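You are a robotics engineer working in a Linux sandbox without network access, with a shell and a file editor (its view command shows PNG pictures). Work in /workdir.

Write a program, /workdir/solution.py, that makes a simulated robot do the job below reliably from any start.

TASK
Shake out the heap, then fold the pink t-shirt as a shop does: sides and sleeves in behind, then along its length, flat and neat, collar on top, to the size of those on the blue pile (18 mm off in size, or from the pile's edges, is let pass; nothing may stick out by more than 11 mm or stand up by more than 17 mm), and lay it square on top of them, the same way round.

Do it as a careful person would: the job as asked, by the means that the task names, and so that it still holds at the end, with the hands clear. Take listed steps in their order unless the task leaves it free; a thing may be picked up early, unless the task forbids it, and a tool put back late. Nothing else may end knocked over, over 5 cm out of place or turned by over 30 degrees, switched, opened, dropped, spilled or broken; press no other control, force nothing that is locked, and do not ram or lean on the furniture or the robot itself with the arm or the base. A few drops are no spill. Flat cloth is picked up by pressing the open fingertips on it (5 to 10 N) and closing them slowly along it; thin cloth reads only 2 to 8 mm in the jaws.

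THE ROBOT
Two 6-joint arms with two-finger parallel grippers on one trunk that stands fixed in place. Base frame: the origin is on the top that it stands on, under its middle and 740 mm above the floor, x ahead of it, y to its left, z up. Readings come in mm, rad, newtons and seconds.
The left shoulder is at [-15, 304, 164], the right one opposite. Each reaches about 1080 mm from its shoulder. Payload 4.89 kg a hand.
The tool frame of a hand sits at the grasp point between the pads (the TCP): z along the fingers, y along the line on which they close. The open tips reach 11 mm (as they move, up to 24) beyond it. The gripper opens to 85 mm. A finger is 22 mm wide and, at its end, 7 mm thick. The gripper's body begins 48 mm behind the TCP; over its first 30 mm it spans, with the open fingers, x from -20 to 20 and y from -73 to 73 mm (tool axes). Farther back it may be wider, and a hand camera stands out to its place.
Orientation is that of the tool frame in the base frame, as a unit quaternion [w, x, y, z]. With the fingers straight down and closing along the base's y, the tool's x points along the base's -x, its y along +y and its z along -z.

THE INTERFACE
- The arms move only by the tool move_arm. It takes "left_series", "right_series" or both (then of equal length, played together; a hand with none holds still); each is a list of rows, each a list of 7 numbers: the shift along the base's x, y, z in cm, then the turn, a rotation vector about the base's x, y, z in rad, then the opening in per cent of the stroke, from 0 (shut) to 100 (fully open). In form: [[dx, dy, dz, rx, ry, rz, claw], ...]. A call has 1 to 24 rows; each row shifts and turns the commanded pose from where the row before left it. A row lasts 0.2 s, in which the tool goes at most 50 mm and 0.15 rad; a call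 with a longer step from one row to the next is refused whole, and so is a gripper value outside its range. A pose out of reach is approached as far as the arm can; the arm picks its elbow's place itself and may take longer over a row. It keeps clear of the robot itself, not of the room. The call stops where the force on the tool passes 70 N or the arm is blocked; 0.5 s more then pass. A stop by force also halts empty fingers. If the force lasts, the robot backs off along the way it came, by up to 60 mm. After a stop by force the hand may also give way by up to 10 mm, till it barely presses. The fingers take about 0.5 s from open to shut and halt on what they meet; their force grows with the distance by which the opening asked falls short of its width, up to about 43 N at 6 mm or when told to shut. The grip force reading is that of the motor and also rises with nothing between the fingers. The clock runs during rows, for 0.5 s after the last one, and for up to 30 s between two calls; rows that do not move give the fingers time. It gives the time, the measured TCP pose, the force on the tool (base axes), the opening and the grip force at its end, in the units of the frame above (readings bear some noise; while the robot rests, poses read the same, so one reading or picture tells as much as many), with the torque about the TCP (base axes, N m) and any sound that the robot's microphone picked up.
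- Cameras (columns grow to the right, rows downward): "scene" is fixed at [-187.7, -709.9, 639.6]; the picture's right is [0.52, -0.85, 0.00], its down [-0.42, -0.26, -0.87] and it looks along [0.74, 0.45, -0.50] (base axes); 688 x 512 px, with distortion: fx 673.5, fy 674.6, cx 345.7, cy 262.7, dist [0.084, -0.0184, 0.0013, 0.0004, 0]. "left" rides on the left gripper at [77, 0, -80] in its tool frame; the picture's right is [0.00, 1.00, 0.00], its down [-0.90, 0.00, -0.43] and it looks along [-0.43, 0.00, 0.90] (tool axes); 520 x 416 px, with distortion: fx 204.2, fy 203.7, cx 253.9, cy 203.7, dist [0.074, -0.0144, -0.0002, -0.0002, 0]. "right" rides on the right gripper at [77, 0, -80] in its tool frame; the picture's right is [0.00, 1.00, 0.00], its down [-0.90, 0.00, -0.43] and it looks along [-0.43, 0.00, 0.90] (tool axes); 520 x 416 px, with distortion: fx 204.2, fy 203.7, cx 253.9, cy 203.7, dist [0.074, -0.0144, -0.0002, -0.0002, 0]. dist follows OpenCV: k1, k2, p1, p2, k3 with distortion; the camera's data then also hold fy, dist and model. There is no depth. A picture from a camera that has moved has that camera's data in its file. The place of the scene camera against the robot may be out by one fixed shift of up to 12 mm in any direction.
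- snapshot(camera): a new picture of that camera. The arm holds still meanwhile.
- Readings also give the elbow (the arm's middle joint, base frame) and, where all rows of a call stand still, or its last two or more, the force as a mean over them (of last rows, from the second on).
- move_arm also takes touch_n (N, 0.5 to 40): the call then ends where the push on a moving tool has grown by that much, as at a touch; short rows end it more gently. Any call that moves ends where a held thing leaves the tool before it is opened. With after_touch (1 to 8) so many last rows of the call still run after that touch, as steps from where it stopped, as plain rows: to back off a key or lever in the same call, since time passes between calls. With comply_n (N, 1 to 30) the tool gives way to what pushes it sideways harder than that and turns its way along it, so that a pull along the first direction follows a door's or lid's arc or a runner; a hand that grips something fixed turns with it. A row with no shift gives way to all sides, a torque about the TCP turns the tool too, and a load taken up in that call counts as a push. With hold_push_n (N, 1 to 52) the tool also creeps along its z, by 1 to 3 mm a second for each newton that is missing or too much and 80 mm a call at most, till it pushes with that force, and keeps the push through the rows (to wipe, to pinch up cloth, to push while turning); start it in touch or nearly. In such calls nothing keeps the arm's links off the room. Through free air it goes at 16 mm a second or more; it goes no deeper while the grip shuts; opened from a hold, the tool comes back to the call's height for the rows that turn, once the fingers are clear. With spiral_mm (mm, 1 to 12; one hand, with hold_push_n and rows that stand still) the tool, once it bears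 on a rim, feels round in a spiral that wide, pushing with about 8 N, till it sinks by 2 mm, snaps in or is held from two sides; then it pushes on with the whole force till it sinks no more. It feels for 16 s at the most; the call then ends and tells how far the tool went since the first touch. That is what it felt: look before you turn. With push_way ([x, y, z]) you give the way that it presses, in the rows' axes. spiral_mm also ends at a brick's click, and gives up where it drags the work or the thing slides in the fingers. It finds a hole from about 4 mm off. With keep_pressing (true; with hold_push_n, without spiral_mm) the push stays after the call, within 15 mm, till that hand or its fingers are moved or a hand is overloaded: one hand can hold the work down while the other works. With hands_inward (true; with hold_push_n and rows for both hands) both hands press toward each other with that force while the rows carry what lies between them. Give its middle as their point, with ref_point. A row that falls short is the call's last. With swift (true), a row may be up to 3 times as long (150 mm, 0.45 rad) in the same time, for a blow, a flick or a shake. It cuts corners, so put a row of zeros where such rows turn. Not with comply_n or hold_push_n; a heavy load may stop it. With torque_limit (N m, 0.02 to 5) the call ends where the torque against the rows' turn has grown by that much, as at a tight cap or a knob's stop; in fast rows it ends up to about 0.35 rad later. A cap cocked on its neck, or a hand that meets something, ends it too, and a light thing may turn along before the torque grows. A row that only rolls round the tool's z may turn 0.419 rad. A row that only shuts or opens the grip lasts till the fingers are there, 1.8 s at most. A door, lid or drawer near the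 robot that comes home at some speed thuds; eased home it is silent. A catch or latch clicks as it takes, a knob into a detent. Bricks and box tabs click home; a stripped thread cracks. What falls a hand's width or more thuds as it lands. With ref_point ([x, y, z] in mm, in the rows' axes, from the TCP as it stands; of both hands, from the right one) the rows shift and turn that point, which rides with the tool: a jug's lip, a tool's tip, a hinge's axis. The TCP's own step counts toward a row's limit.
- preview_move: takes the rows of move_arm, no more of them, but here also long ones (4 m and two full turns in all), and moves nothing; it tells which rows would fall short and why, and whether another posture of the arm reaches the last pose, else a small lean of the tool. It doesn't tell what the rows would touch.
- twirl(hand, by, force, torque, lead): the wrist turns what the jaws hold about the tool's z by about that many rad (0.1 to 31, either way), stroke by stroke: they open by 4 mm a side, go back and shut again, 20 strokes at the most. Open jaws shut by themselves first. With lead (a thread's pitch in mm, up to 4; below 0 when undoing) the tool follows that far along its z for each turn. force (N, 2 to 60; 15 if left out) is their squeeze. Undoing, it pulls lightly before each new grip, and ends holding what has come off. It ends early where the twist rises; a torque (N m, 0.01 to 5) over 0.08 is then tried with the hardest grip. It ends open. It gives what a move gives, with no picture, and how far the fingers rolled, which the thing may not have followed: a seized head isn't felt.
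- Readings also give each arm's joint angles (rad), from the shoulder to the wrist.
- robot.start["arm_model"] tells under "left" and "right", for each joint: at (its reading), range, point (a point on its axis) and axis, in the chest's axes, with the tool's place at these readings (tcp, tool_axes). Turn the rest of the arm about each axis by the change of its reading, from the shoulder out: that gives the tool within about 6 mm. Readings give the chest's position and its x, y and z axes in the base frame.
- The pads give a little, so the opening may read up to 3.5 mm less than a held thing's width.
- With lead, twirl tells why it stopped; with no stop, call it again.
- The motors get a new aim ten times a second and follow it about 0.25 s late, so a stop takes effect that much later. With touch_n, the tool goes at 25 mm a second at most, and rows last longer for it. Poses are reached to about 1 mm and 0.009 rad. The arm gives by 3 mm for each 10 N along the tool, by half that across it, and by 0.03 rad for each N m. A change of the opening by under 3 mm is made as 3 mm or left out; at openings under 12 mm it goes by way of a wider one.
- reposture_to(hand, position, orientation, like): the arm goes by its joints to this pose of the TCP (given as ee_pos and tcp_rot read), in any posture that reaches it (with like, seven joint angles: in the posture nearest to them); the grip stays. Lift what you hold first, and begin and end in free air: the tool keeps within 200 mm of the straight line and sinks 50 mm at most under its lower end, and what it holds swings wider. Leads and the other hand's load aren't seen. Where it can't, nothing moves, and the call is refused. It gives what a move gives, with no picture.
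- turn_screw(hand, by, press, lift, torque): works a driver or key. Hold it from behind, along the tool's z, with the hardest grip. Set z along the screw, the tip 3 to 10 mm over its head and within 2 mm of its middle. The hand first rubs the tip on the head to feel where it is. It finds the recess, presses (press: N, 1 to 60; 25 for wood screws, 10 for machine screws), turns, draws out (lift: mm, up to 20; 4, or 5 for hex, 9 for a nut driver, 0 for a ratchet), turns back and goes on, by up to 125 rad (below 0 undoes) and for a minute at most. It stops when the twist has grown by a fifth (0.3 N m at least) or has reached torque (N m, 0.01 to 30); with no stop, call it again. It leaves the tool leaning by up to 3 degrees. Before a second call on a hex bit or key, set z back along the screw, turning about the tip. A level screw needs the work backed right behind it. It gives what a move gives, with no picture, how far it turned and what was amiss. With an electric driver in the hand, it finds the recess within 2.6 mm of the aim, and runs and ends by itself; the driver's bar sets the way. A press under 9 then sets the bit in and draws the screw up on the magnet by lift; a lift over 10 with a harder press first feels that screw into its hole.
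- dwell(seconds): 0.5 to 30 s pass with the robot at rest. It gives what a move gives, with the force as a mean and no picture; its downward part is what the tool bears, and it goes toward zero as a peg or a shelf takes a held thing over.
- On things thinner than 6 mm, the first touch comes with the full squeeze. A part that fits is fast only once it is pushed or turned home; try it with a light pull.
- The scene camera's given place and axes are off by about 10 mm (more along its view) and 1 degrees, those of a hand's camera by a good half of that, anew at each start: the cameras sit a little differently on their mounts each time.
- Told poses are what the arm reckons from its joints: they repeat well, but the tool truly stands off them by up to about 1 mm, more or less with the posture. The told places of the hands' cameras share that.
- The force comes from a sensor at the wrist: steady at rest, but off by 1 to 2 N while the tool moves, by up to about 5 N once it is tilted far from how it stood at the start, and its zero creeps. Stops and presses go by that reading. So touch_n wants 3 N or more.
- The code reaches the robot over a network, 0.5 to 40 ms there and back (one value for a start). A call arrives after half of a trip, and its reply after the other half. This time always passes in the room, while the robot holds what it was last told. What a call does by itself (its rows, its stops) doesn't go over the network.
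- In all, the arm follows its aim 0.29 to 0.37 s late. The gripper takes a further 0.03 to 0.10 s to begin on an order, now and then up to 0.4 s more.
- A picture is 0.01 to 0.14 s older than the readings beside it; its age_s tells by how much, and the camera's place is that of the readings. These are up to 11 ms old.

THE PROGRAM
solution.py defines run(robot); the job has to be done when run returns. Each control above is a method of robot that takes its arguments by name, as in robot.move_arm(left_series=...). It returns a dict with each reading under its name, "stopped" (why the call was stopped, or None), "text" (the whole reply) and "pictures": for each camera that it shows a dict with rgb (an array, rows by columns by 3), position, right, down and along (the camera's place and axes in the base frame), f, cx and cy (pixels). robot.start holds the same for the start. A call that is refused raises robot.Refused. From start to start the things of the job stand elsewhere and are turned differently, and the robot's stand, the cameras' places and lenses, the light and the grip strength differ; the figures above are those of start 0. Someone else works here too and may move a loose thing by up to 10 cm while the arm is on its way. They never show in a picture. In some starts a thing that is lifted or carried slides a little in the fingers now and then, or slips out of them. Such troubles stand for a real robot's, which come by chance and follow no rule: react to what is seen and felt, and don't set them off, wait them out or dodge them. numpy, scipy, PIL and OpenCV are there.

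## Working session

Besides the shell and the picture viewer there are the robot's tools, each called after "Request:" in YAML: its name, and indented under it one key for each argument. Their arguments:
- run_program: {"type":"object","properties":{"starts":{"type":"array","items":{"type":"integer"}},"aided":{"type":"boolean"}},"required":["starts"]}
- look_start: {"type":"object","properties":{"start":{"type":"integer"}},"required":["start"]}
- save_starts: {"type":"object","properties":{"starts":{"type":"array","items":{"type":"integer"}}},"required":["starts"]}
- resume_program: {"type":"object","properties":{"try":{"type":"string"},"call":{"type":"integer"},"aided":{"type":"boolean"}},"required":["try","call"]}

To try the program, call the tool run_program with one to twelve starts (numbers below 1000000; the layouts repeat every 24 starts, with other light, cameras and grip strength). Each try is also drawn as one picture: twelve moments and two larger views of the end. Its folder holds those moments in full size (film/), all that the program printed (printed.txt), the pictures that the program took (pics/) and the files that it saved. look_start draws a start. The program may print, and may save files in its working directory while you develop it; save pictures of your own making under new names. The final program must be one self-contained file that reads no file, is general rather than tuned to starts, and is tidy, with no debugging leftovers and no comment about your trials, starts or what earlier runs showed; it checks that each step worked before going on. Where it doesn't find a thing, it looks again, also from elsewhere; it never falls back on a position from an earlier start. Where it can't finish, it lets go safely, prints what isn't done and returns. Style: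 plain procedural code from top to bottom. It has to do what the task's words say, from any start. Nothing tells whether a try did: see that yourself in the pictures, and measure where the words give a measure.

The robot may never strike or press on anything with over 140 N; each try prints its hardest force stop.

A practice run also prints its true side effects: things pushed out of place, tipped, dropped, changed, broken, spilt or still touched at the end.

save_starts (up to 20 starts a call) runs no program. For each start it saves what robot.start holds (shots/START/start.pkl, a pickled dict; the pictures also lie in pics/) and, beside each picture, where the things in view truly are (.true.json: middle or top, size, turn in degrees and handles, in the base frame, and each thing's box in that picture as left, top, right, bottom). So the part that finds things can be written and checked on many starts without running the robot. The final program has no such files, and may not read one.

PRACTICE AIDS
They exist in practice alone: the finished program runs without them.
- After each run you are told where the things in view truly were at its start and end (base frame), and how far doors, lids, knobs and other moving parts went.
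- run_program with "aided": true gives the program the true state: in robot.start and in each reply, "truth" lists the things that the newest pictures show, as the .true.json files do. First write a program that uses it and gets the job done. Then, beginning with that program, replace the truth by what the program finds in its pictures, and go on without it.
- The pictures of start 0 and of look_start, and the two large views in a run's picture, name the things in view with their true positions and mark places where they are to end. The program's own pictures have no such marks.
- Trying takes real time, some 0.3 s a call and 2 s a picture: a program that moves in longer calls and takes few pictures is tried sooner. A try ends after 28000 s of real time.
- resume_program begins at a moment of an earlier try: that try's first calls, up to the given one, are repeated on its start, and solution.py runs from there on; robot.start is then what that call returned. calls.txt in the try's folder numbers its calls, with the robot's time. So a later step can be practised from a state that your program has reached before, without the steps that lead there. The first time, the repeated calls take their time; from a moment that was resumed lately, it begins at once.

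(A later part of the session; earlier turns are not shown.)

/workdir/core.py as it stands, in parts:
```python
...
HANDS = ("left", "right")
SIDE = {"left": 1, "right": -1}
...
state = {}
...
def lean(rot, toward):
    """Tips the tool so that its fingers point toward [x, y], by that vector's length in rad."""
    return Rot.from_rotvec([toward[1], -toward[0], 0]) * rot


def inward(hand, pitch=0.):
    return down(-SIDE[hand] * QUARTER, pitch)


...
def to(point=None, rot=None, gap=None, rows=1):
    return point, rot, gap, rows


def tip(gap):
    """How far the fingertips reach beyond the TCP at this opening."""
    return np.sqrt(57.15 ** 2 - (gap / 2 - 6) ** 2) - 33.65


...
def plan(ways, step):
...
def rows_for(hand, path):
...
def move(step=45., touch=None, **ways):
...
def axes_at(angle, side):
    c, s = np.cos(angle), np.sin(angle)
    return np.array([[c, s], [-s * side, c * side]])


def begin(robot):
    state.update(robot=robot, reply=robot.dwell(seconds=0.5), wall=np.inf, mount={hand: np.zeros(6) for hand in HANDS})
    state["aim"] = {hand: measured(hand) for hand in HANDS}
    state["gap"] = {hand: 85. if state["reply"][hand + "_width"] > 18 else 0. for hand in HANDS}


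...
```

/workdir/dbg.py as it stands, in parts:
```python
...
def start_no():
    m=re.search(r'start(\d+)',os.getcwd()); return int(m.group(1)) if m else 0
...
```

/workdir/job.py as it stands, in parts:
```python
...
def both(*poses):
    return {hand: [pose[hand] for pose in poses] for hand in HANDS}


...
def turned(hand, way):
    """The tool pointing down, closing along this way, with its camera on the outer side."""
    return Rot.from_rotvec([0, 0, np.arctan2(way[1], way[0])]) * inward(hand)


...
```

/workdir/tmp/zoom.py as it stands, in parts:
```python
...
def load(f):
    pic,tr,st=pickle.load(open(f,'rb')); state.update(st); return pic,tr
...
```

View /workdir/tmp/m.png

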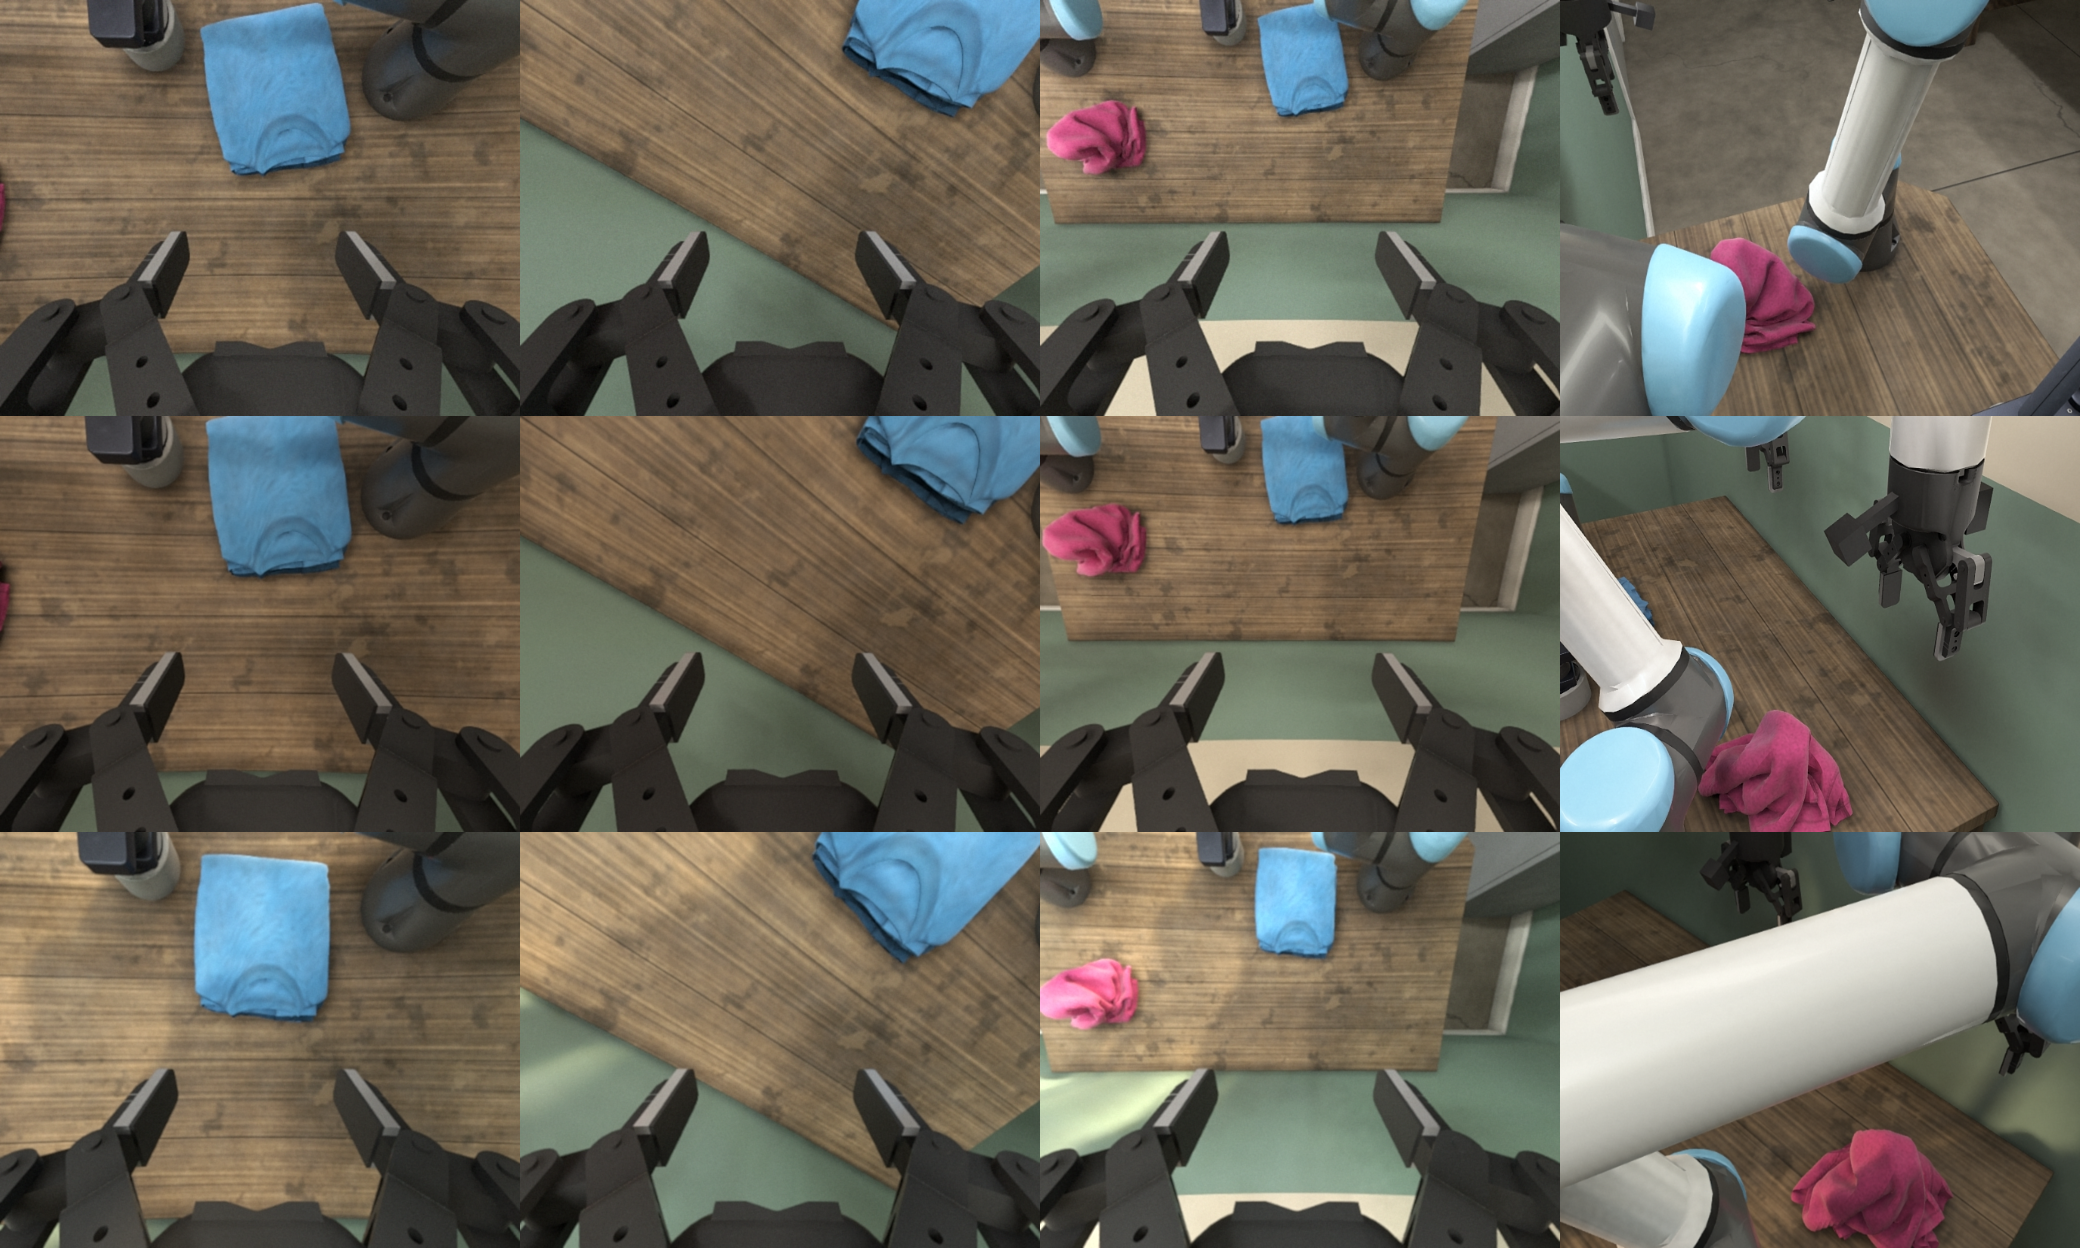

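```bash
cd /workdir; cp solution.py tmp/resume_F.py; cat > solution.py <<'EOF'
import sys, itertools
sys.path.insert(0,'/workdir')
from dbg import *
from job import *
def why(**ways):
    series = {hand + "_series": rows_for(hand, path[:24])[0] for hand, path in plan(ways, 150.).items()}
    t=state["robot"].preview_move(**series)["text"]
    if "every row is in reach" in t: return '.'
    m=re.findall(r'short by ([\d.]+)',t); s=max(map(float,m)) if m else -1
    r=re.search(r'row (\d+)',t)
    return ('L' if 'left' in t else '')+('R' if 'right' in t else '')+('b' if 'body' in t else '')+('o' if 'other arm' in t else '')+('s' if 'itself' in t else '')+('j' if 'joint' in t else '')+(r.group(1) if r else '')
def run(robot):
    begin(robot); n=start_no()%24
    state['wall']=543 if n in(9,16,22,23) else 593 if n in(3,5,17,21) else 643
    c,a=pickle.load(open('/workdir/tmp/piles.pkl','rb'))[n]; centre=np.array(c[:2]); axes=axes_at(a,1); state['pile']=centre,axes; along=axes[0]
    span=160
    def pose(u,z,leans=((0,0),(0,0)),gap=0):
        P={}
        for hand,(f,s) in zip(HANDS,leans):
            rot=lean(lean(turned(hand,along),s*axes[1]),-f*along)
            P[hand]=to(np.array([*(centre+u*along+SIDE[hand]*span/2*axes[1]),z])-rot.apply([0,0,tip(0)]),rot,gap)
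        return P
    move(110,left=to([400,330,420],inward('left')),right=to([400,-100,420],inward('right')))
    move(110,**both(pose(230,300)))
    print('start',n,centre,round(np.degrees(a)))
    combos=sorted(itertools.product((0,-.25,.25),(0,.2,.4,.55,.7),(0,.3,.6,-.25),(0,.2,.4,.55)),key=lambda q:abs(q[0])+q[1]+abs(q[2])+q[3])
    log_=[]
    for end in(-97,-70,-40):
        good=[]
        for q in combos:
            if q[3]>q[1]: continue
            L=(q[:2],q[2:])
            r=why(**both(pose(end+240,275,L),pose(end+160,225,L),pose(end+80,140,L),pose(end+25,80,L),pose(end,58,L),pose(end-18,62,L,26),pose(end-10,130,L,26)))
            log_.append((end,q,r))
            if r=='.': good.append(q)
            if len(good)>=6: break
        print(end,good)
        if good: break
    pickle.dump(log_,open('probe.pkl','wb'))
EOF
```

```text
(no output)
```

Request:
run_program:
  starts: [0,1,2,3,6,8,9,11,16,17,22,23]

```text
start 0: the program ran to its end; ended at 6 s after 15 calls; force stops 0; side effects: none; picture: runs/044_start0/film.png
truly, at the start (base frame, mm): pink t-shirt middle [429.0, -371.0, 35.0], its own corners (two of the hem, then the upper outer ends) [[349.0, -359.0, 2.0], [426.0, -348.0, 1.0], [435.0, -471.0, 1.0], [376.0, -292.0, 3.0]], the middle of its top edge [516.0, -432.0, 2.0], 17% lying open
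truly, at the end (base frame, mm): pink t-shirt middle [429.0, -371.0, 35.0], its own corners (two of the hem, then the upper outer ends) [[349.0, -359.0, 2.0], [426.0, -348.0, 1.0], [435.0, -471.0, 1.0], [376.0, -292.0, 3.0]], the middle of its top edge [516.0, -432.0, 2.0], 17% lying open; folded blue t-shirt middle [201.0, 184.0, 31.0], turned -77.0 degrees; folded blue t-shirt middle [211.0, 197.0, 10.0], turned -80.0 degrees
start 0 [201. 184.] 13
-97 [(0, 0.2, 0, 0), (0, 0.2, 0, 0.2), (0, 0.2, -0.25, 0), (-0.25, 0.2, 0, 0), (0.25, 0.2, 0, 0), (0, 0.2, 0.3, 0)]

start 1: the program ran to its end; ended at 9 s after 171 calls; force stops 0; side effects: none; picture: runs/044_start1/film.png
truly, at the start (base frame, mm): pink t-shirt middle [393.0, -245.0, 35.0], its own corners (two of the hem, then the upper outer ends) [[313.0, -244.0, 2.0], [388.0, -223.0, 1.0], [414.0, -343.0, 1.0], [330.0, -175.0, 3.0]], the middle of its top edge [488.0, -294.0, 2.0], 17% lying open
truly, at the end (base frame, mm): pink t-shirt middle [393.0, -245.0, 35.0], its own corners (two of the hem, then the upper outer ends) [[313.0, -244.0, 2.0], [388.0, -223.0, 1.0], [414.0, -343.0, 1.0], [330.0, -175.0, 3.0]], the middle of its top edge [488.0, -294.0, 2.0], 17% lying open; folded blue t-shirt middle [205.0, 218.0, 31.0], turned -105.0 degrees; folded blue t-shirt middle [215.0, 218.0, 10.0], turned -108.0 degrees
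start 1 [205. 218.] -15
-97 [(-0.25, 0.4, 0, 0), (-0.25, 0.7, 0, 0), (-0.25, 0.55, 0, 0.2), (0, 0.7, 0.3, 0.4)]

start 2: the program ran to its end; ended at 7 s after 64 calls; force stops 0; side effects: none; picture: runs/044_start2/film.png
truly, at the start (base frame, mm): pink t-shirt middle [400.0, -235.0, 35.0], its own corners (two of the hem, then the upper outer ends) [[319.0, -240.0, 2.0], [392.0, -213.0, 1.0], [428.0, -331.0, 1.0], [331.0, -170.0, 3.0]], the middle of its top edge [498.0, -275.0, 2.0], 17% lying open; folded blue t-shirt middle [196.0, 188.0, 31.0], turned -110.0 degrees; folded blue t-shirt middle [206.0, 190.0, 10.0], turned -112.0 degrees
truly, at the end (base frame, mm): pink t-shirt middle [400.0, -235.0, 35.0], its own corners (two of the hem, then the upper outer ends) [[319.0, -240.0, 2.0], [392.0, -213.0, 1.0], [428.0, -331.0, 1.0], [331.0, -170.0, 3.0]], the middle of its top edge [498.0, -275.0, 2.0], 17% lying open; folded blue t-shirt middle [196.0, 188.0, 31.0], turned -110.0 degrees; folded blue t-shirt middle [206.0, 190.0, 10.0], turned -112.0 degrees
start 2 [196. 188.] -20
-97 [(0, 0.4, 0, 0.2), (0, 0.4, 0.3, 0), (0.25, 0.4, 0, 0.2), (0, 0.4, 0.3, 0.2), (0, 0.4, 0.6, 0), (0, 0.55, -0.25, 0.2)]

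start 3: the program ran to its end; ended at 6 s after 56 calls; force stops 0; side effects: none; picture: runs/044_start3/film.png
truly, at the start (base frame, mm): pink t-shirt middle [364.0, -376.0, 35.0], its own corners (two of the hem, then the upper outer ends) [[287.0, -352.0, 2.0], [365.0, -353.0, 1.0], [355.0, -476.0, 1.0], [324.0, -290.0, 3.0]], the middle of its top edge [441.0, -450.0, 2.0], 17% lying open
truly, at the end (base frame, mm): pink t-shirt middle [364.0, -376.0, 35.0], its own corners (two of the hem, then the upper outer ends) [[287.0, -352.0, 2.0], [365.0, -353.0, 1.0], [355.0, -476.0, 1.0], [324.0, -290.0, 3.0]], the middle of its top edge [441.0, -450.0, 2.0], 17% lying open; folded blue t-shirt middle [122.0, 183.0, 31.0], turned -92.0 degrees; folded blue t-shirt middle [131.0, 185.0, 10.0], turned -94.0 degrees
start 3 [122. 183.] -2
-97 [(0, 0.4, 0.3, 0), (-0.25, 0.2, 0.3, 0), (-0.25, 0.55, 0, 0), (0, 0.4, 0.3, 0.2), (-0.25, 0.2, 0.3, 0.2), (-0.25, 0.4, 0.3, 0)]

start 6: the program ran to its end; ended at 5 s after 15 calls; force stops 0; side effects: none; picture: runs/044_start6/film.png
truly, at the start (base frame, mm): pink t-shirt middle [405.0, -296.0, 35.0], its own corners (two of the hem, then the upper outer ends) [[330.0, -324.0, 2.0], [392.0, -277.0, 1.0], [460.0, -380.0, 1.0], [320.0, -254.0, 3.0]], the middle of its top edge [511.0, -307.0, 2.0], 17% lying open
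truly, at the end (base frame, mm): pink t-shirt middle [405.0, -296.0, 35.0], its own corners (two of the hem, then the upper outer ends) [[330.0, -324.0, 2.0], [392.0, -277.0, 1.0], [460.0, -380.0, 1.0], [320.0, -254.0, 3.0]], the middle of its top edge [511.0, -307.0, 2.0], 17% lying open; folded blue t-shirt middle [219.0, 204.0, 31.0], turned -61.0 degrees; folded blue t-shirt middle [225.0, 212.0, 10.0], turned -63.0 degrees
start 6 [219. 204.] 29
-97 [(0, 0.2, 0, 0), (-0.25, 0, 0, 0), (0, 0.2, 0, 0.2), (0, 0.2, -0.25, 0), (-0.25, 0.2, 0, 0), (0, 0.2, 0.3, 0)]

start 8: the program ran to its end; ended at 5 s after 25 calls; force stops 0; side effects: none; picture: runs/044_start8/film.png
truly, at the start (base frame, mm): pink t-shirt middle [400.0, -286.0, 35.0], its own corners (two of the hem, then the upper outer ends) [[320.0, -298.0, 2.0], [391.0, -265.0, 1.0], [436.0, -380.0, 1.0], [326.0, -227.0, 3.0]], the middle of its top edge [501.0, -319.0, 2.0], 17% lying open; folded blue t-shirt middle [166.0, 174.0, 31.0], turned -90.0 degrees; folded blue t-shirt middle [175.0, 177.0, 10.0], turned -93.0 degrees
truly, at the end (base frame, mm): pink t-shirt middle [400.0, -286.0, 35.0], its own corners (two of the hem, then the upper outer ends) [[320.0, -298.0, 2.0], [391.0, -265.0, 1.0], [436.0, -380.0, 1.0], [326.0, -227.0, 3.0]], the middle of its top edge [501.0, -319.0, 2.0], 17% lying open; folded blue t-shirt middle [166.0, 174.0, 31.0], turned -90.0 degrees; folded blue t-shirt middle [175.0, 177.0, 10.0], turned -93.0 degrees
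start 8 [166. 174.] 0
-97 [(0, 0.2, 0, 0), (0, 0.2, 0, 0.2), (-0.25, 0.2, 0, 0), (0, 0.2, 0.3, 0), (0, 0.4, 0, 0.2), (-0.25, 0.2, 0, 0.2)]

start 9: the program ran to its end; ended at 7 s after 38 calls; force stops 0; side effects: none; picture: runs/044_start9/film.png
truly, at the start (base frame, mm): pink t-shirt middle [299.0, -353.0, 35.0], its own corners (two of the hem, then the upper outer ends) [[220.0, -335.0, 2.0], [298.0, -330.0, 1.0], [297.0, -453.0, 1.0], [252.0, -271.0, 3.0]], the middle of its top edge [380.0, -421.0, 2.0], 18% lying open
truly, at the end (base frame, mm): pink t-shirt middle [299.0, -353.0, 35.0], its own corners (two of the hem, then the upper outer ends) [[220.0, -335.0, 2.0], [298.0, -330.0, 1.0], [297.0, -453.0, 1.0], [252.0, -271.0, 3.0]], the middle of its top edge [380.0, -421.0, 2.0], 18% lying open; folded blue t-shirt middle [98.0, 199.0, 31.0], turned -77.0 degrees; folded blue t-shirt middle [108.0, 211.0, 10.0], turned -80.0 degrees
start 9 [ 98. 199.] 13
-97 [(0, 0.4, 0, 0.2), (0, 0.4, -0.25, 0), (-0.25, 0.2, 0, 0.2), (0, 0.4, 0.3, 0), (-0.25, 0.2, 0.3, 0), (0, 0.4, 0, 0.4)]

start 11: the program ran to its end; ended at 7 s after 101 calls; force stops 0; side effects: none; picture: runs/044_start11/film.png
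truly, at the start (base frame, mm): pink t-shirt middle [415.0, -355.0, 35.0], its own corners (two of the hem, then the upper outer ends) [[340.0, -383.0, 2.0], [402.0, -336.0, 1.0], [470.0, -439.0, 1.0], [330.0, -312.0, 3.0]], the middle of its top edge [521.0, -366.0, 2.0], 18% lying open
truly, at the end (base frame, mm): pink t-shirt middle [415.0, -355.0, 35.0], its own corners (two of the hem, then the upper outer ends) [[340.0, -383.0, 2.0], [402.0, -336.0, 1.0], [470.0, -439.0, 1.0], [330.0, -312.0, 3.0]], the middle of its top edge [521.0, -366.0, 2.0], 18% lying open; folded blue t-shirt middle [185.0, 197.0, 31.0], turned -110.0 degrees; folded blue t-shirt middle [195.0, 199.0, 10.0], turned -113.0 degrees
start 11 [185. 197.] -20
-97 [(-0.25, 0.7, 0, 0), (0.25, 0.55, 0, 0.2), (0, 0.55, 0.3, 0.2), (0, 0.55, 0.6, 0), (0, 0.55, 0.3, 0.4), (-0.25, 0.7, 0.3, 0)]

start 16: the program ran to its end; ended at 6 s after 63 calls; force stops 0; side effects: none; picture: runs/044_start16/film.png
truly, at the start (base frame, mm): pink t-shirt middle [261.0, -343.0, 35.0], its own corners (two of the hem, then the upper outer ends) [[185.0, -317.0, 2.0], [263.0, -320.0, 1.0], [249.0, -443.0, 1.0], [224.0, -257.0, 3.0]], the middle of its top edge [335.0, -420.0, 2.0], 17% lying open
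truly, at the end (base frame, mm): pink t-shirt middle [261.0, -343.0, 35.0], its own corners (two of the hem, then the upper outer ends) [[185.0, -317.0, 2.0], [263.0, -320.0, 1.0], [249.0, -443.0, 1.0], [224.0, -257.0, 3.0]], the middle of its top edge [335.0, -420.0, 2.0], 17% lying open; folded blue t-shirt middle [73.0, 204.0, 31.0], turned -81.0 degrees; folded blue t-shirt middle [85.0, 216.0, 10.0], turned -83.0 degrees
start 16 [ 73. 204.] 9
-97 [(0, 0.4, -0.25, 0), (0, 0.4, 0.3, 0), (-0.25, 0.2, 0.3, 0), (-0.25, 0.4, 0.3, 0), (-0.25, 0.7, 0, 0), (0, 0.4, 0.6, 0)]

start 17: the program ran to its end; ended at 5 s after 38 calls; force stops 0; side effects: none; picture: runs/044_start17/film.png
truly, at the start (base frame, mm): pink t-shirt middle [336.0, -295.0, 35.0], its own corners (two of the hem, then the upper outer ends) [[256.0, -287.0, 2.0], [333.0, -272.0, 1.0], [349.0, -394.0, 1.0], [279.0, -220.0, 3.0]], the middle of its top edge [427.0, -351.0, 2.0], 17% lying open
truly, at the end (base frame, mm): pink t-shirt middle [336.0, -295.0, 35.0], its own corners (two of the hem, then the upper outer ends) [[256.0, -287.0, 2.0], [333.0, -272.0, 1.0], [349.0, -394.0, 1.0], [279.0, -220.0, 3.0]], the middle of its top edge [427.0, -351.0, 2.0], 17% lying open; folded blue t-shirt middle [159.0, 204.0, 31.0], turned -69.0 degrees; folded blue t-shirt middle [167.0, 215.0, 10.0], turned -72.0 degrees
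start 17 [159. 204.] 21
-97 [(-0.25, 0.2, 0, 0), (0, 0.4, 0, 0.2), (-0.25, 0.2, 0, 0.2), (0, 0.4, 0.3, 0), (-0.25, 0.2, 0.3, 0), (0, 0.4, 0, 0.4)]

start 22: the program ran to its end; ended at 5 s after 99 calls; force stops 0; side effects: none; picture: runs/044_start22/film.png
truly, at the start (base frame, mm): pink t-shirt middle [318.0, -286.0, 35.0], its own corners (two of the hem, then the upper outer ends) [[238.0, -272.0, 2.0], [316.0, -263.0, 1.0], [323.0, -386.0, 1.0], [266.0, -206.0, 3.0]], the middle of its top edge [404.0, -348.0, 2.0], 17% lying open
truly, at the end (base frame, mm): pink t-shirt middle [318.0, -286.0, 35.0], its own corners (two of the hem, then the upper outer ends) [[238.0, -272.0, 2.0], [316.0, -263.0, 1.0], [323.0, -386.0, 1.0], [266.0, -206.0, 3.0]], the middle of its top edge [404.0, -348.0, 2.0], 17% lying open; folded blue t-shirt middle [96.0, 204.0, 31.0], turned -87.0 degrees; folded blue t-shirt middle [105.0, 210.0, 10.0], turned -90.0 degrees
start 22 [ 96. 204.] 3
-97 [(-0.25, 0.4, 0.3, 0), (-0.25, 0.7, 0, 0), (0, 0.55, 0.3, 0.2), (0, 0.55, 0.6, 0), (-0.25, 0.4, 0.3, 0.2), (-0.25, 0.4, 0.6, 0)]

start 23: the program ran to its end; ended at 7 s after 69 calls; force stops 0; side effects: none; picture: runs/044_start23/film.png
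truly, at the start (base frame, mm): pink t-shirt middle [326.0, -318.0, 35.0], its own corners (two of the hem, then the upper outer ends) [[247.0, -331.0, 2.0], [317.0, -297.0, 1.0], [364.0, -411.0, 1.0], [251.0, -260.0, 3.0]], the middle of its top edge [428.0, -349.0, 2.0], 17% lying open
truly, at the end (base frame, mm): pink t-shirt middle [326.0, -318.0, 35.0], its own corners (two of the hem, then the upper outer ends) [[247.0, -331.0, 2.0], [317.0, -297.0, 1.0], [364.0, -411.0, 1.0], [251.0, -260.0, 3.0]], the middle of its top edge [428.0, -349.0, 2.0], 17% lying open; folded blue t-shirt middle [116.0, 202.0, 31.0], turned -95.0 degrees; folded blue t-shirt middle [125.0, 201.0, 10.0], turned -97.0 degrees
start 23 [116. 202.] -5
-97 [(0, 0.4, 0.3, 0), (0, 0.4, 0.3, 0.2), (-0.25, 0.4, 0.3, 0), (-0.25, 0.7, 0, 0), (0, 0.4, 0.6, 0), (0, 0.55, 0.3, 0.2)]
```

```bash
cd /workdir; python3 - <<'EOF'
import pickle,cv2,numpy as np
for s in (1,2,11,22,16):
    L={q:r for e,q,r in pickle.load(open(f'runs/044_start{s}/probe.pkl','rb')) if e==-97}
    print('start',s)
    for R in ((0,0),(0,.2),(.3,0),(.3,.2),(.6,0)):
        print('  right',R,[[L.get((f,a,*R),'?') for a in (.2,.4,.55,.7)] for f in (-.25,0,.25)])
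pic=pickle.load(open('runs/043_start11/p44.pkl','rb'))[0]; print(pic['position'],pic['along'])
a=cv2.resize(pic['rgb'][::-1,::-1,::-1],None,fx=1.6,fy=1.6)
b=cv2.resize(cv2.imread(sorted(__import__('glob').glob('runs/042_start11/film/*.png'))[7]),(832,666))
cv2.imwrite('tmp/m.png',np.hstack([a,b]))
EOF
```

```text
start 1
  right (0, 0) [['LRbo4', '.', 'LRo2', '.'], ['LRbo4', 'LRo1', 'LRo2', 'LRo1'], ['LRbo4', 'LRo2', 'LRo2', 'LRo1']]
  right (0, 0.2) [['Lb4', 'Lb5', '.', 'LRo2'], ['Lb4', 'Lb5', 'LRo2', 'LRo2'], ['Lb4', 'Lb7', 'Lb7', 'LRo2']]
  right (0.3, 0) [['Lb4', 'Lb5', 'Lb6', 'Lb7'], ['Lb4', 'LRbo5', 'LRo2', 'LRo1'], ['Lb4', 'LRo2', 'LRo2', 'LRo1']]
  right (0.3, 0.2) [['Lb4', 'Lb5', 'Lb6', 'Lb7'], ['Lb4', 'Lb5', 'Lb7', 'LRo2'], ['Lb4', 'Lb7', 'LRo2', 'LRo2']]
  right (0.6, 0) [['Lb5', 'Lb5', 'Lb6', 'Lb7'], ['Lb5', 'Lb6', 'Lb7', 'Lb7'], ['Lb5', 'LRbo7', 'LRo2', 'LRo2']]
start 2
  right (0, 0) [['Lb4', 'LRbo6', 'LRo2', 'LRo1'], ['Lb4', 'LRo1', 'LRo2', 'LRo1'], ['Lb5', 'LRo2', 'LRo2', 'LRo1']]
  right (0, 0.2) [['Lb4', 'Lb6', '?', '?'], ['Lb4', '.', 'LRo2', 'LRo2'], ['Lb5', '.', '?', '?']]
  right (0.3, 0) [['Lb4', 'Lb6', '?', '?'], ['Lb4', '.', 'LRo2', '?'], ['Lb5', 'LRo2', '?', '?']]
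  right (0.3, 0.2) [['Lb4', '?', '?', '?'], ['Lb4', '.', '?', '?'], ['Lb5', '?', '?', '?']]
  right (0.6, 0) [['?', '?', '?', '?'], ['Lb5', '.', '?', '?'], ['?', '?', '?', '?']]
start 11
  right (0, 0) [['Lb4', 'LRbo6', 'LRo2', '.'], ['Lb4', 'LRo1', 'LRo2', 'LRo1'], ['Lb5', 'LRo2', 'LRo2', 'LRo1']]
  right (0, 0.2) [['LRb4', 'LRb6', 'LRb7', 'LRbo2'], ['LRb4', 'LRb6', 'LRbo2', 'LRbo2'], ['LRb5', 'LRb7', '.', 'LRbo2']]
  right (0.3, 0) [['Lb4', 'Lb6', 'Lb7', '.'], ['Lb4', 'LRbo6', 'LRo2', 'LRo1'], ['Lb5', 'LRo2', 'LRo2', '?']]
  right (0.3, 0.2) [['Lb4', 'Lb6', '?', '?'], ['Lb4', 'Lb6', '.', 'LRo2'], ['Lb5', 'Lb7', '?', '?']]
  right (0.6, 0) [['Lb5', 'Lb6', '?', '?'], ['Lb5', 'Lb7', '.', '?'], ['Lb6', '?', '?', '?']]
start 22
  right (0, 0) [['LRb4', 'Rb6', 'LRo2', '.'], ['LRb3', 'LRbo1', 'LRbo2', 'LRbo1'], ['LRb3', 'LRbo2', 'LRbo2', 'LRbo1']]
  right (0, 0.2) [['LRb4', 'Rb6', 'Rb6', 'LRbo2'], ['LRb3', 'LRb5', 'LRbo2', 'LRbo2'], ['LRb3', 'LRb5', 'LRbo6', 'LRbo2']]
  right (0.3, 0) [['Lb4', '.', 'LRo7', '?'], ['Lb3', 'LRbo5', 'LRo2', 'LRo1'], ['Lb3', 'Lo2', 'LRo2', '?']]
  right (0.3, 0.2) [['Lb4', '.', '?', '?'], ['Lb3', 'Lb5', '.', 'LRo2'], ['Lb3', 'Lb5', '?', '?']]
  right (0.6, 0) [['Lb5', '.', '?', '?'], ['Lb4', 'Lb6', '.', '?'], ['Lb4', '?', '?', '?']]
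start 16
  right (0, 0) [['Rb4', 'Rb5', 'LRo2', '.'], ['LRb3', 'LRbo1', 'LRbo2', 'LRbo1'], ['LRb3', 'LRbo3', 'LRbo2', 'LRbo1']]
  right (0, 0.2) [['Rb5', 'Rb6', '?', '?'], ['LRb3', 'Rb5', 'LRbo2', 'LRbo2'], ['LRb3', 'LRb4', '?', '?']]
  right (0.3, 0) [['.', '.', '?', '?'], ['Lb3', '.', 'LRo2', '?'], ['Lb3', 'Lo2', '?', '?']]
  right (0.3, 0.2) [['Rb6', '?', '?', '?'], ['LRb3', 'Rb6', '?', '?'], ['LRb3', '?', '?', '?']]
  right (0.6, 0) [['?', '?', '?', '?'], ['Lb4', '.', '?', '?'], ['?', '?', '?', '?']]
[ 405.8 -231.8  134.7] [-0.4252  0.8288 -0.3638]
```

View /workdir/tmp/m.png

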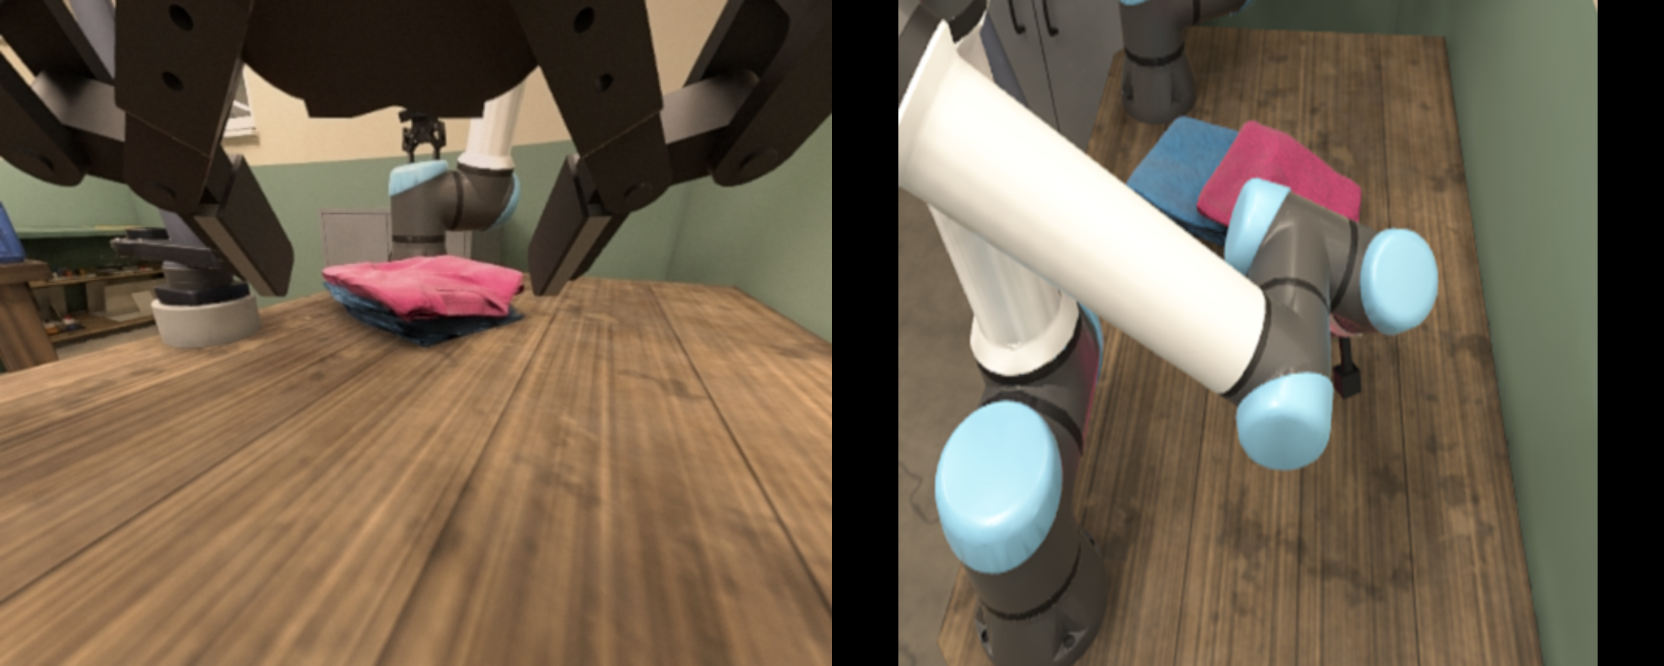

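```bash
cd /workdir; python3 - <<'EOF'
s=open('solution.py').read()
s=s[:s.index("    combos=sorted")]
s=s.replace('''    if "every row''','''    D['text']=t\n    if "every row''')
s=s.replace("def pose(u,z,leans=((0,0),(0,0)),gap=0):","def pose(u,z,leans=((0,0),(0,0)),gap=0,ts=(80,-80)):").replace("for hand,(f,s) in zip(HANDS,leans):","for hand,(f,s),t in zip(HANDS,leans,ts):").replace("SIDE[hand]*span/2*axes[1]","t*axes[1]")
s+='''
    def test(end,L,ts):
        return why(**both(*(pose(end+u,z,L,g,ts) for u,z,g in((240,275,0),(160,225,0),(80,140,0),(25,80,0),(0,58,0),(-15,62,26),(20,130,26)))))
    if n==1:
        for L in(((-.25,.4),(0,0)),((-.25,.4),(0,.2))):
            print(test(-97,L,(80,-80)),D['text'][:700])
    for end,ts in((-88,(80,-80)),(-88,(62,-80))):
        print(end,ts)
        for R in((0,0),(0,.2),(.3,0),(.3,.2),(.3,.4),(.6,.2)):
            print('  ',R,' | '.join(' '.join(f"{test(end,((f,a),R),ts):5}" for a in(.2,.3,.4,.5,.6)) for f in(-.2,0)))
'''
open('solution.py','w').write(s)
EOF
```

```text
(no output)
```

Request:
run_program:
  starts: [1,7,11,16,22]

```text
start 1: the program ran to its end; ended at 8 s after 125 calls; force stops 0; side effects: none; picture: runs/045_start1/film.png
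truly, at the start (base frame, mm): pink t-shirt middle [393.0, -245.0, 35.0], its own corners (two of the hem, then the upper outer ends) [[313.0, -244.0, 2.0], [388.0, -223.0, 1.0], [414.0, -343.0, 1.0], [330.0, -175.0, 3.0]], the middle of its top edge [488.0, -294.0, 2.0], 17% lying open
truly, at the end (base frame, mm): pink t-shirt middle [393.0, -245.0, 35.0], its own corners (two of the hem, then the upper outer ends) [[313.0, -244.0, 2.0], [388.0, -223.0, 1.0], [414.0, -343.0, 1.0], [330.0, -175.0, 3.0]], the middle of its top edge [488.0, -294.0, 2.0], 17% lying open; folded blue t-shirt middle [205.0, 218.0, 31.0], turned -105.0 degrees; folded blue t-shirt middle [215.0, 218.0, 10.0], turned -108.0 degrees
start 1 [205. 218.] -15
. every row is in reach
Lb5 left hand would fall short: row 5, 6, 7, 8 (row 5: the arm would meet the robot's body; short by 5.0 mm and 0.0 rad; another posture of the arm reaches the last pose)
-88 (80, -80)
   (0, 0) LRbo4 LRbo4 LRo2  LRo2  LRo2  | LRbo4 LRo1  LRo1  LRo2  LRo1 
   (0, 0.2) Lb4   Lb4   Lb6   Lb6   LRo2  | Lb4   Lb5   Lb6   LRo2  LRo2 
   (0.3, 0) Lb4   Lb4   Lb6   Lb6   .     | Lb4   Lb5   Lb6   LRo2  LRo2 
   (0.3, 0.2) Lb4   Lb4   Lb6   Lb6   .     | Lb4   Lb5   Lb6   .     .    
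   (0.3, 0.4) Lb5   Lb5   Lb6   Lb6   .     | Lb5   Lb6   Lb7   .     .    
   (0.6, 0.2) Lb5   Lb5   Lb6   Lb6   .     | Lb5   Lb6   Lb7   .     .    
-88 (62, -80)
   (0, 0) Lb4   LRbo5 LRo2  LRo2  LRo1  | Lb4   LRo1  LRo1  LRo2  LRo1 
   (0, 0.2) Lb4   Lb5   Lb6   LRo2  LRo2  | Lb4   Lb5   LRo5  LRo2  LRo2 
   (0.3, 0) Lb4   Lb5   Lb6   .     .     | Lb4   Lb5   .     LRo2  LRo2 
   (0.3, 0.2) Lb4   Lb5   Lb6   .     .     | Lb4   Lb5   .     .     LRo2 
   (0.3, 0.4) Lb5   Lb6   Lb6   .     .     | Lb5   Lb6   .     .     .    
   (0.6, 0.2) Lb5   Lb6   Lb6   .     .     | Lb5   Lb6   .     .     .

start 7: the program ran to its end; ended at 8 s after 123 calls; force stops 0; side effects: none; picture: runs/045_start7/film.png
truly, at the start (base frame, mm): pink t-shirt middle [367.0, -318.0, 35.0], its own corners (two of the hem, then the upper outer ends) [[286.0, -323.0, 2.0], [360.0, -296.0, 1.0], [394.0, -414.0, 1.0], [298.0, -252.0, 3.0]], the middle of its top edge [465.0, -359.0, 2.0], 17% lying open; folded blue t-shirt middle [201.0, 205.0, 31.0], turned -101.0 degrees
truly, at the end (base frame, mm): pink t-shirt middle [367.0, -318.0, 35.0], its own corners (two of the hem, then the upper outer ends) [[286.0, -323.0, 2.0], [360.0, -296.0, 1.0], [394.0, -414.0, 1.0], [298.0, -252.0, 3.0]], the middle of its top edge [465.0, -359.0, 2.0], 17% lying open; folded blue t-shirt middle [201.0, 205.0, 31.0], turned -101.0 degrees; folded blue t-shirt middle [211.0, 201.0, 10.0], turned -104.0 degrees
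start 7 [201. 205.] -11
-88 (80, -80)
   (0, 0) Lb4   Lb5   LRbo7 LRo2  LRo2  | Lb4   LRo1  LRo1  LRo2  LRo1 
   (0, 0.2) Lb4   Lb5   Lb7   .     LRo2  | Lb4   Lb5   .     LRo2  LRo2 
   (0.3, 0) Lb4   Lb5   Lb7   .     .     | Lb4   Lb5   .     LRo2  LRo2 
   (0.3, 0.2) Lb4   Lb5   Lb7   .     .     | Lb4   Lb5   .     .     .    
   (0.3, 0.4) Lb5   Lb6   Lb7   .     .     | Lb5   Lb6   .     .     .    
   (0.6, 0.2) Lb5   Lb6   Lb7   .     .     | Lb5   Lb6   .     .     .    
-88 (62, -80)
   (0, 0) Lb5   LRbo6 LRo2  LRo2  LRo1  | Lb5   LRo1  LRo1  LRo2  .    
   (0, 0.2) Lb5   Lb6   .     LRo2  LRo2  | Lb5   Lb6   .     LRo2  LRo2 
   (0.3, 0) Lb5   Lb6   .     .     .     | Lb5   Lb6   .     LRo2  LRo2 
   (0.3, 0.2) Lb5   Lb6   .     .     .     | Lb5   Lb6   .     .     LRo2 
   (0.3, 0.4) Lb6   Lb7   .     .     .     | Lb6   .     .     .     .    
   (0.6, 0.2) Lb6   Lb7   .     .     .     | Lb6   .     .     .     .

start 11: the program ran to its end; ended at 9 s after 123 calls; force stops 0; side effects: none; picture: runs/045_start11/film.png
truly, at the start (base frame, mm): pink t-shirt middle [415.0, -355.0, 35.0], its own corners (two of the hem, then the upper outer ends) [[340.0, -383.0, 2.0], [402.0, -336.0, 1.0], [470.0, -439.0, 1.0], [330.0, -312.0, 3.0]], the middle of its top edge [521.0, -366.0, 2.0], 18% lying open
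truly, at the end (base frame, mm): pink t-shirt middle [415.0, -355.0, 35.0], its own corners (two of the hem, then the upper outer ends) [[340.0, -383.0, 2.0], [402.0, -336.0, 1.0], [470.0, -439.0, 1.0], [330.0, -312.0, 3.0]], the middle of its top edge [521.0, -366.0, 2.0], 18% lying open; folded blue t-shirt middle [185.0, 197.0, 31.0], turned -110.0 degrees; folded blue t-shirt middle [195.0, 199.0, 10.0], turned -113.0 degrees
start 11 [185. 197.] -20
-88 (80, -80)
   (0, 0) Lb4   LRbo5 LRo2  LRo2  LRo2  | Lb4   LRo1  LRo1  LRo2  LRo1 
   (0, 0.2) Lb4   Lb5   Lb6   .     LRo2  | Lb4   Lb5   .     LRo2  LRo2 
   (0.3, 0) Lb4   Lb5   Lb6   .     .     | Lb4   Lb5   .     LRo2  LRo2 
   (0.3, 0.2) Lb4   Lb5   Lb6   .     .     | Lb4   Lb5   .     .     .    
   (0.3, 0.4) Lb5   Lb6   Lb6   .     .     | Lb5   Lb6   .     .     .    
   (0.6, 0.2) Lb5   Lb6   Lb6   .     .     | Lb5   Lb6   .     .     .    
-88 (62, -80)
   (0, 0) Lb4   LRbo5 LRo2  LRo2  LRo1  | Lb5   LRo1  LRo1  LRo2  LRo1 
   (0, 0.2) Lb4   Lb5   .     LRo2  LRo2  | Lb5   Lb6   LRo4  LRo2  LRo2 
   (0.3, 0) Lb4   Lb5   .     .     .     | Lb5   Lb6   .     LRo2  LRo2 
   (0.3, 0.2) Lb4   Lb5   .     .     .     | Lb5   Lb6   .     .     LRo2 
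   (0.3, 0.4) Lb5   Lb6   .     .     .     | Lb6   Lb7   .     .     .    
   (0.6, 0.2) Lb5   Lb6   .     .     .     | Lb6   Lb7   .     .     .

start 16: the program ran to its end; ended at 6 s after 123 calls; force stops 0; side effects: none; picture: runs/045_start16/film.png
truly, at the start (base frame, mm): pink t-shirt middle [261.0, -343.0, 35.0], its own corners (two of the hem, then the upper outer ends) [[185.0, -317.0, 2.0], [263.0, -320.0, 1.0], [249.0, -443.0, 1.0], [224.0, -257.0, 3.0]], the middle of its top edge [335.0, -420.0, 2.0], 17% lying open
truly, at the end (base frame, mm): pink t-shirt middle [261.0, -343.0, 35.0], its own corners (two of the hem, then the upper outer ends) [[185.0, -317.0, 2.0], [263.0, -320.0, 1.0], [249.0, -443.0, 1.0], [224.0, -257.0, 3.0]], the middle of its top edge [335.0, -420.0, 2.0], 17% lying open; folded blue t-shirt middle [73.0, 204.0, 31.0], turned -81.0 degrees; folded blue t-shirt middle [85.0, 216.0, 10.0], turned -83.0 degrees
start 16 [ 73. 204.] 9
-88 (80, -80)
   (0, 0) LRb4  Rb5   LRo2  LRo2  LRo2  | LRb3  LRbo1 LRbo1 LRbo2 LRbo1
   (0, 0.2) LRb4  Rb5   Rb6   Rb6   LRo2  | LRb3  LRb4  Rb5   LRbo2 LRbo2
   (0.3, 0) Lb4   .     .     Lo7   LRo5  | Lb3   Lb4   .     LRo2  LRo2 
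   (0.3, 0.2) Lb4   .     .     .     .     | Lb3   Lb4   .     .     .    
   (0.3, 0.4) Lb5   .     .     .     .     | Lb4   Lb5   .     .     .    
   (0.6, 0.2) Lb5   .     .     .     .     | Lb4   Lb5   .     .     .    
-88 (62, -80)
   (0, 0) Rb5   LRo1  LRo2  LRo2  LRbo1 | LRb4  LRbo1 LRbo1 LRbo2 LRbo1
   (0, 0.2) Rb5   Rb5   Rb6   LRo2  LRbo2 | LRb4  Rb5   LRbo5 LRbo2 LRbo2
   (0.3, 0) .     .     .     LRo5  LRo2  | Lb4   .     LRo1  LRo2  LRo2 
   (0.3, 0.2) .     .     .     .     .     | Lb4   .     .     .     LRo2 
   (0.3, 0.4) .     .     .     .     .     | Lb5   .     .     .     .    
   (0.6, 0.2) .     .     .     .     .     | Lb5   .     .     .     .

start 22: the program ran to its end; ended at 6 s after 123 calls; force stops 0; side effects: none; picture: runs/045_start22/film.png
truly, at the start (base frame, mm): pink t-shirt middle [318.0, -286.0, 35.0], its own corners (two of the hem, then the upper outer ends) [[238.0, -272.0, 2.0], [316.0, -263.0, 1.0], [323.0, -386.0, 1.0], [266.0, -206.0, 3.0]], the middle of its top edge [404.0, -348.0, 2.0], 17% lying open
truly, at the end (base frame, mm): pink t-shirt middle [318.0, -286.0, 35.0], its own corners (two of the hem, then the upper outer ends) [[238.0, -272.0, 2.0], [316.0, -263.0, 1.0], [323.0, -386.0, 1.0], [266.0, -206.0, 3.0]], the middle of its top edge [404.0, -348.0, 2.0], 17% lying open; folded blue t-shirt middle [96.0, 204.0, 31.0], turned -87.0 degrees; folded blue t-shirt middle [105.0, 210.0, 10.0], turned -90.0 degrees
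start 22 [ 96. 204.] 3
-88 (80, -80)
   (0, 0) LRb4  LRb5  LRo3  LRo2  LRo2  | LRb3  LRbo1 LRbo1 LRbo2 LRbo1
   (0, 0.2) LRb4  LRb5  Rb6   Rb6   LRo2  | LRb3  LRb4  LRb5  LRbo2 LRbo2
   (0.3, 0) Lb4   Lb5   .     .     LRo6  | Lb3   Lb4   Lb5   LRo2  LRo2 
   (0.3, 0.2) Lb4   Lb5   .     .     .     | Lb3   Lb4   Lb5   .     .    
   (0.3, 0.4) Lb5   Lb6   .     .     .     | Lb4   Lb5   Lb6   .     .    
   (0.6, 0.2) Lb5   Lb6   .     .     .     | Lb4   Lb5   Lb6   .     .    
-88 (62, -80)
   (0, 0) Rb5   LRo2  .     LRo2  LRbo1 | LRb4  LRbo1 LRbo1 LRbo2 LRbo1
   (0, 0.2) Rb5   Rb5   Rb6   LRo2  LRbo2 | LRb4  LRb5  Rb5   LRbo2 LRbo2
   (0.3, 0) .     .     .     Lo7   LRo5  | Lb4   Lb5   LRo1  LRo2  LRo2 
   (0.3, 0.2) .     .     .     .     .     | Lb4   Lb5   .     .     LRo2 
   (0.3, 0.4) .     .     .     .     .     | Lb5   Lb6   .     .     .    
   (0.6, 0.2) .     .     .     .     .     | Lb5   Lb6   .     .     .
```

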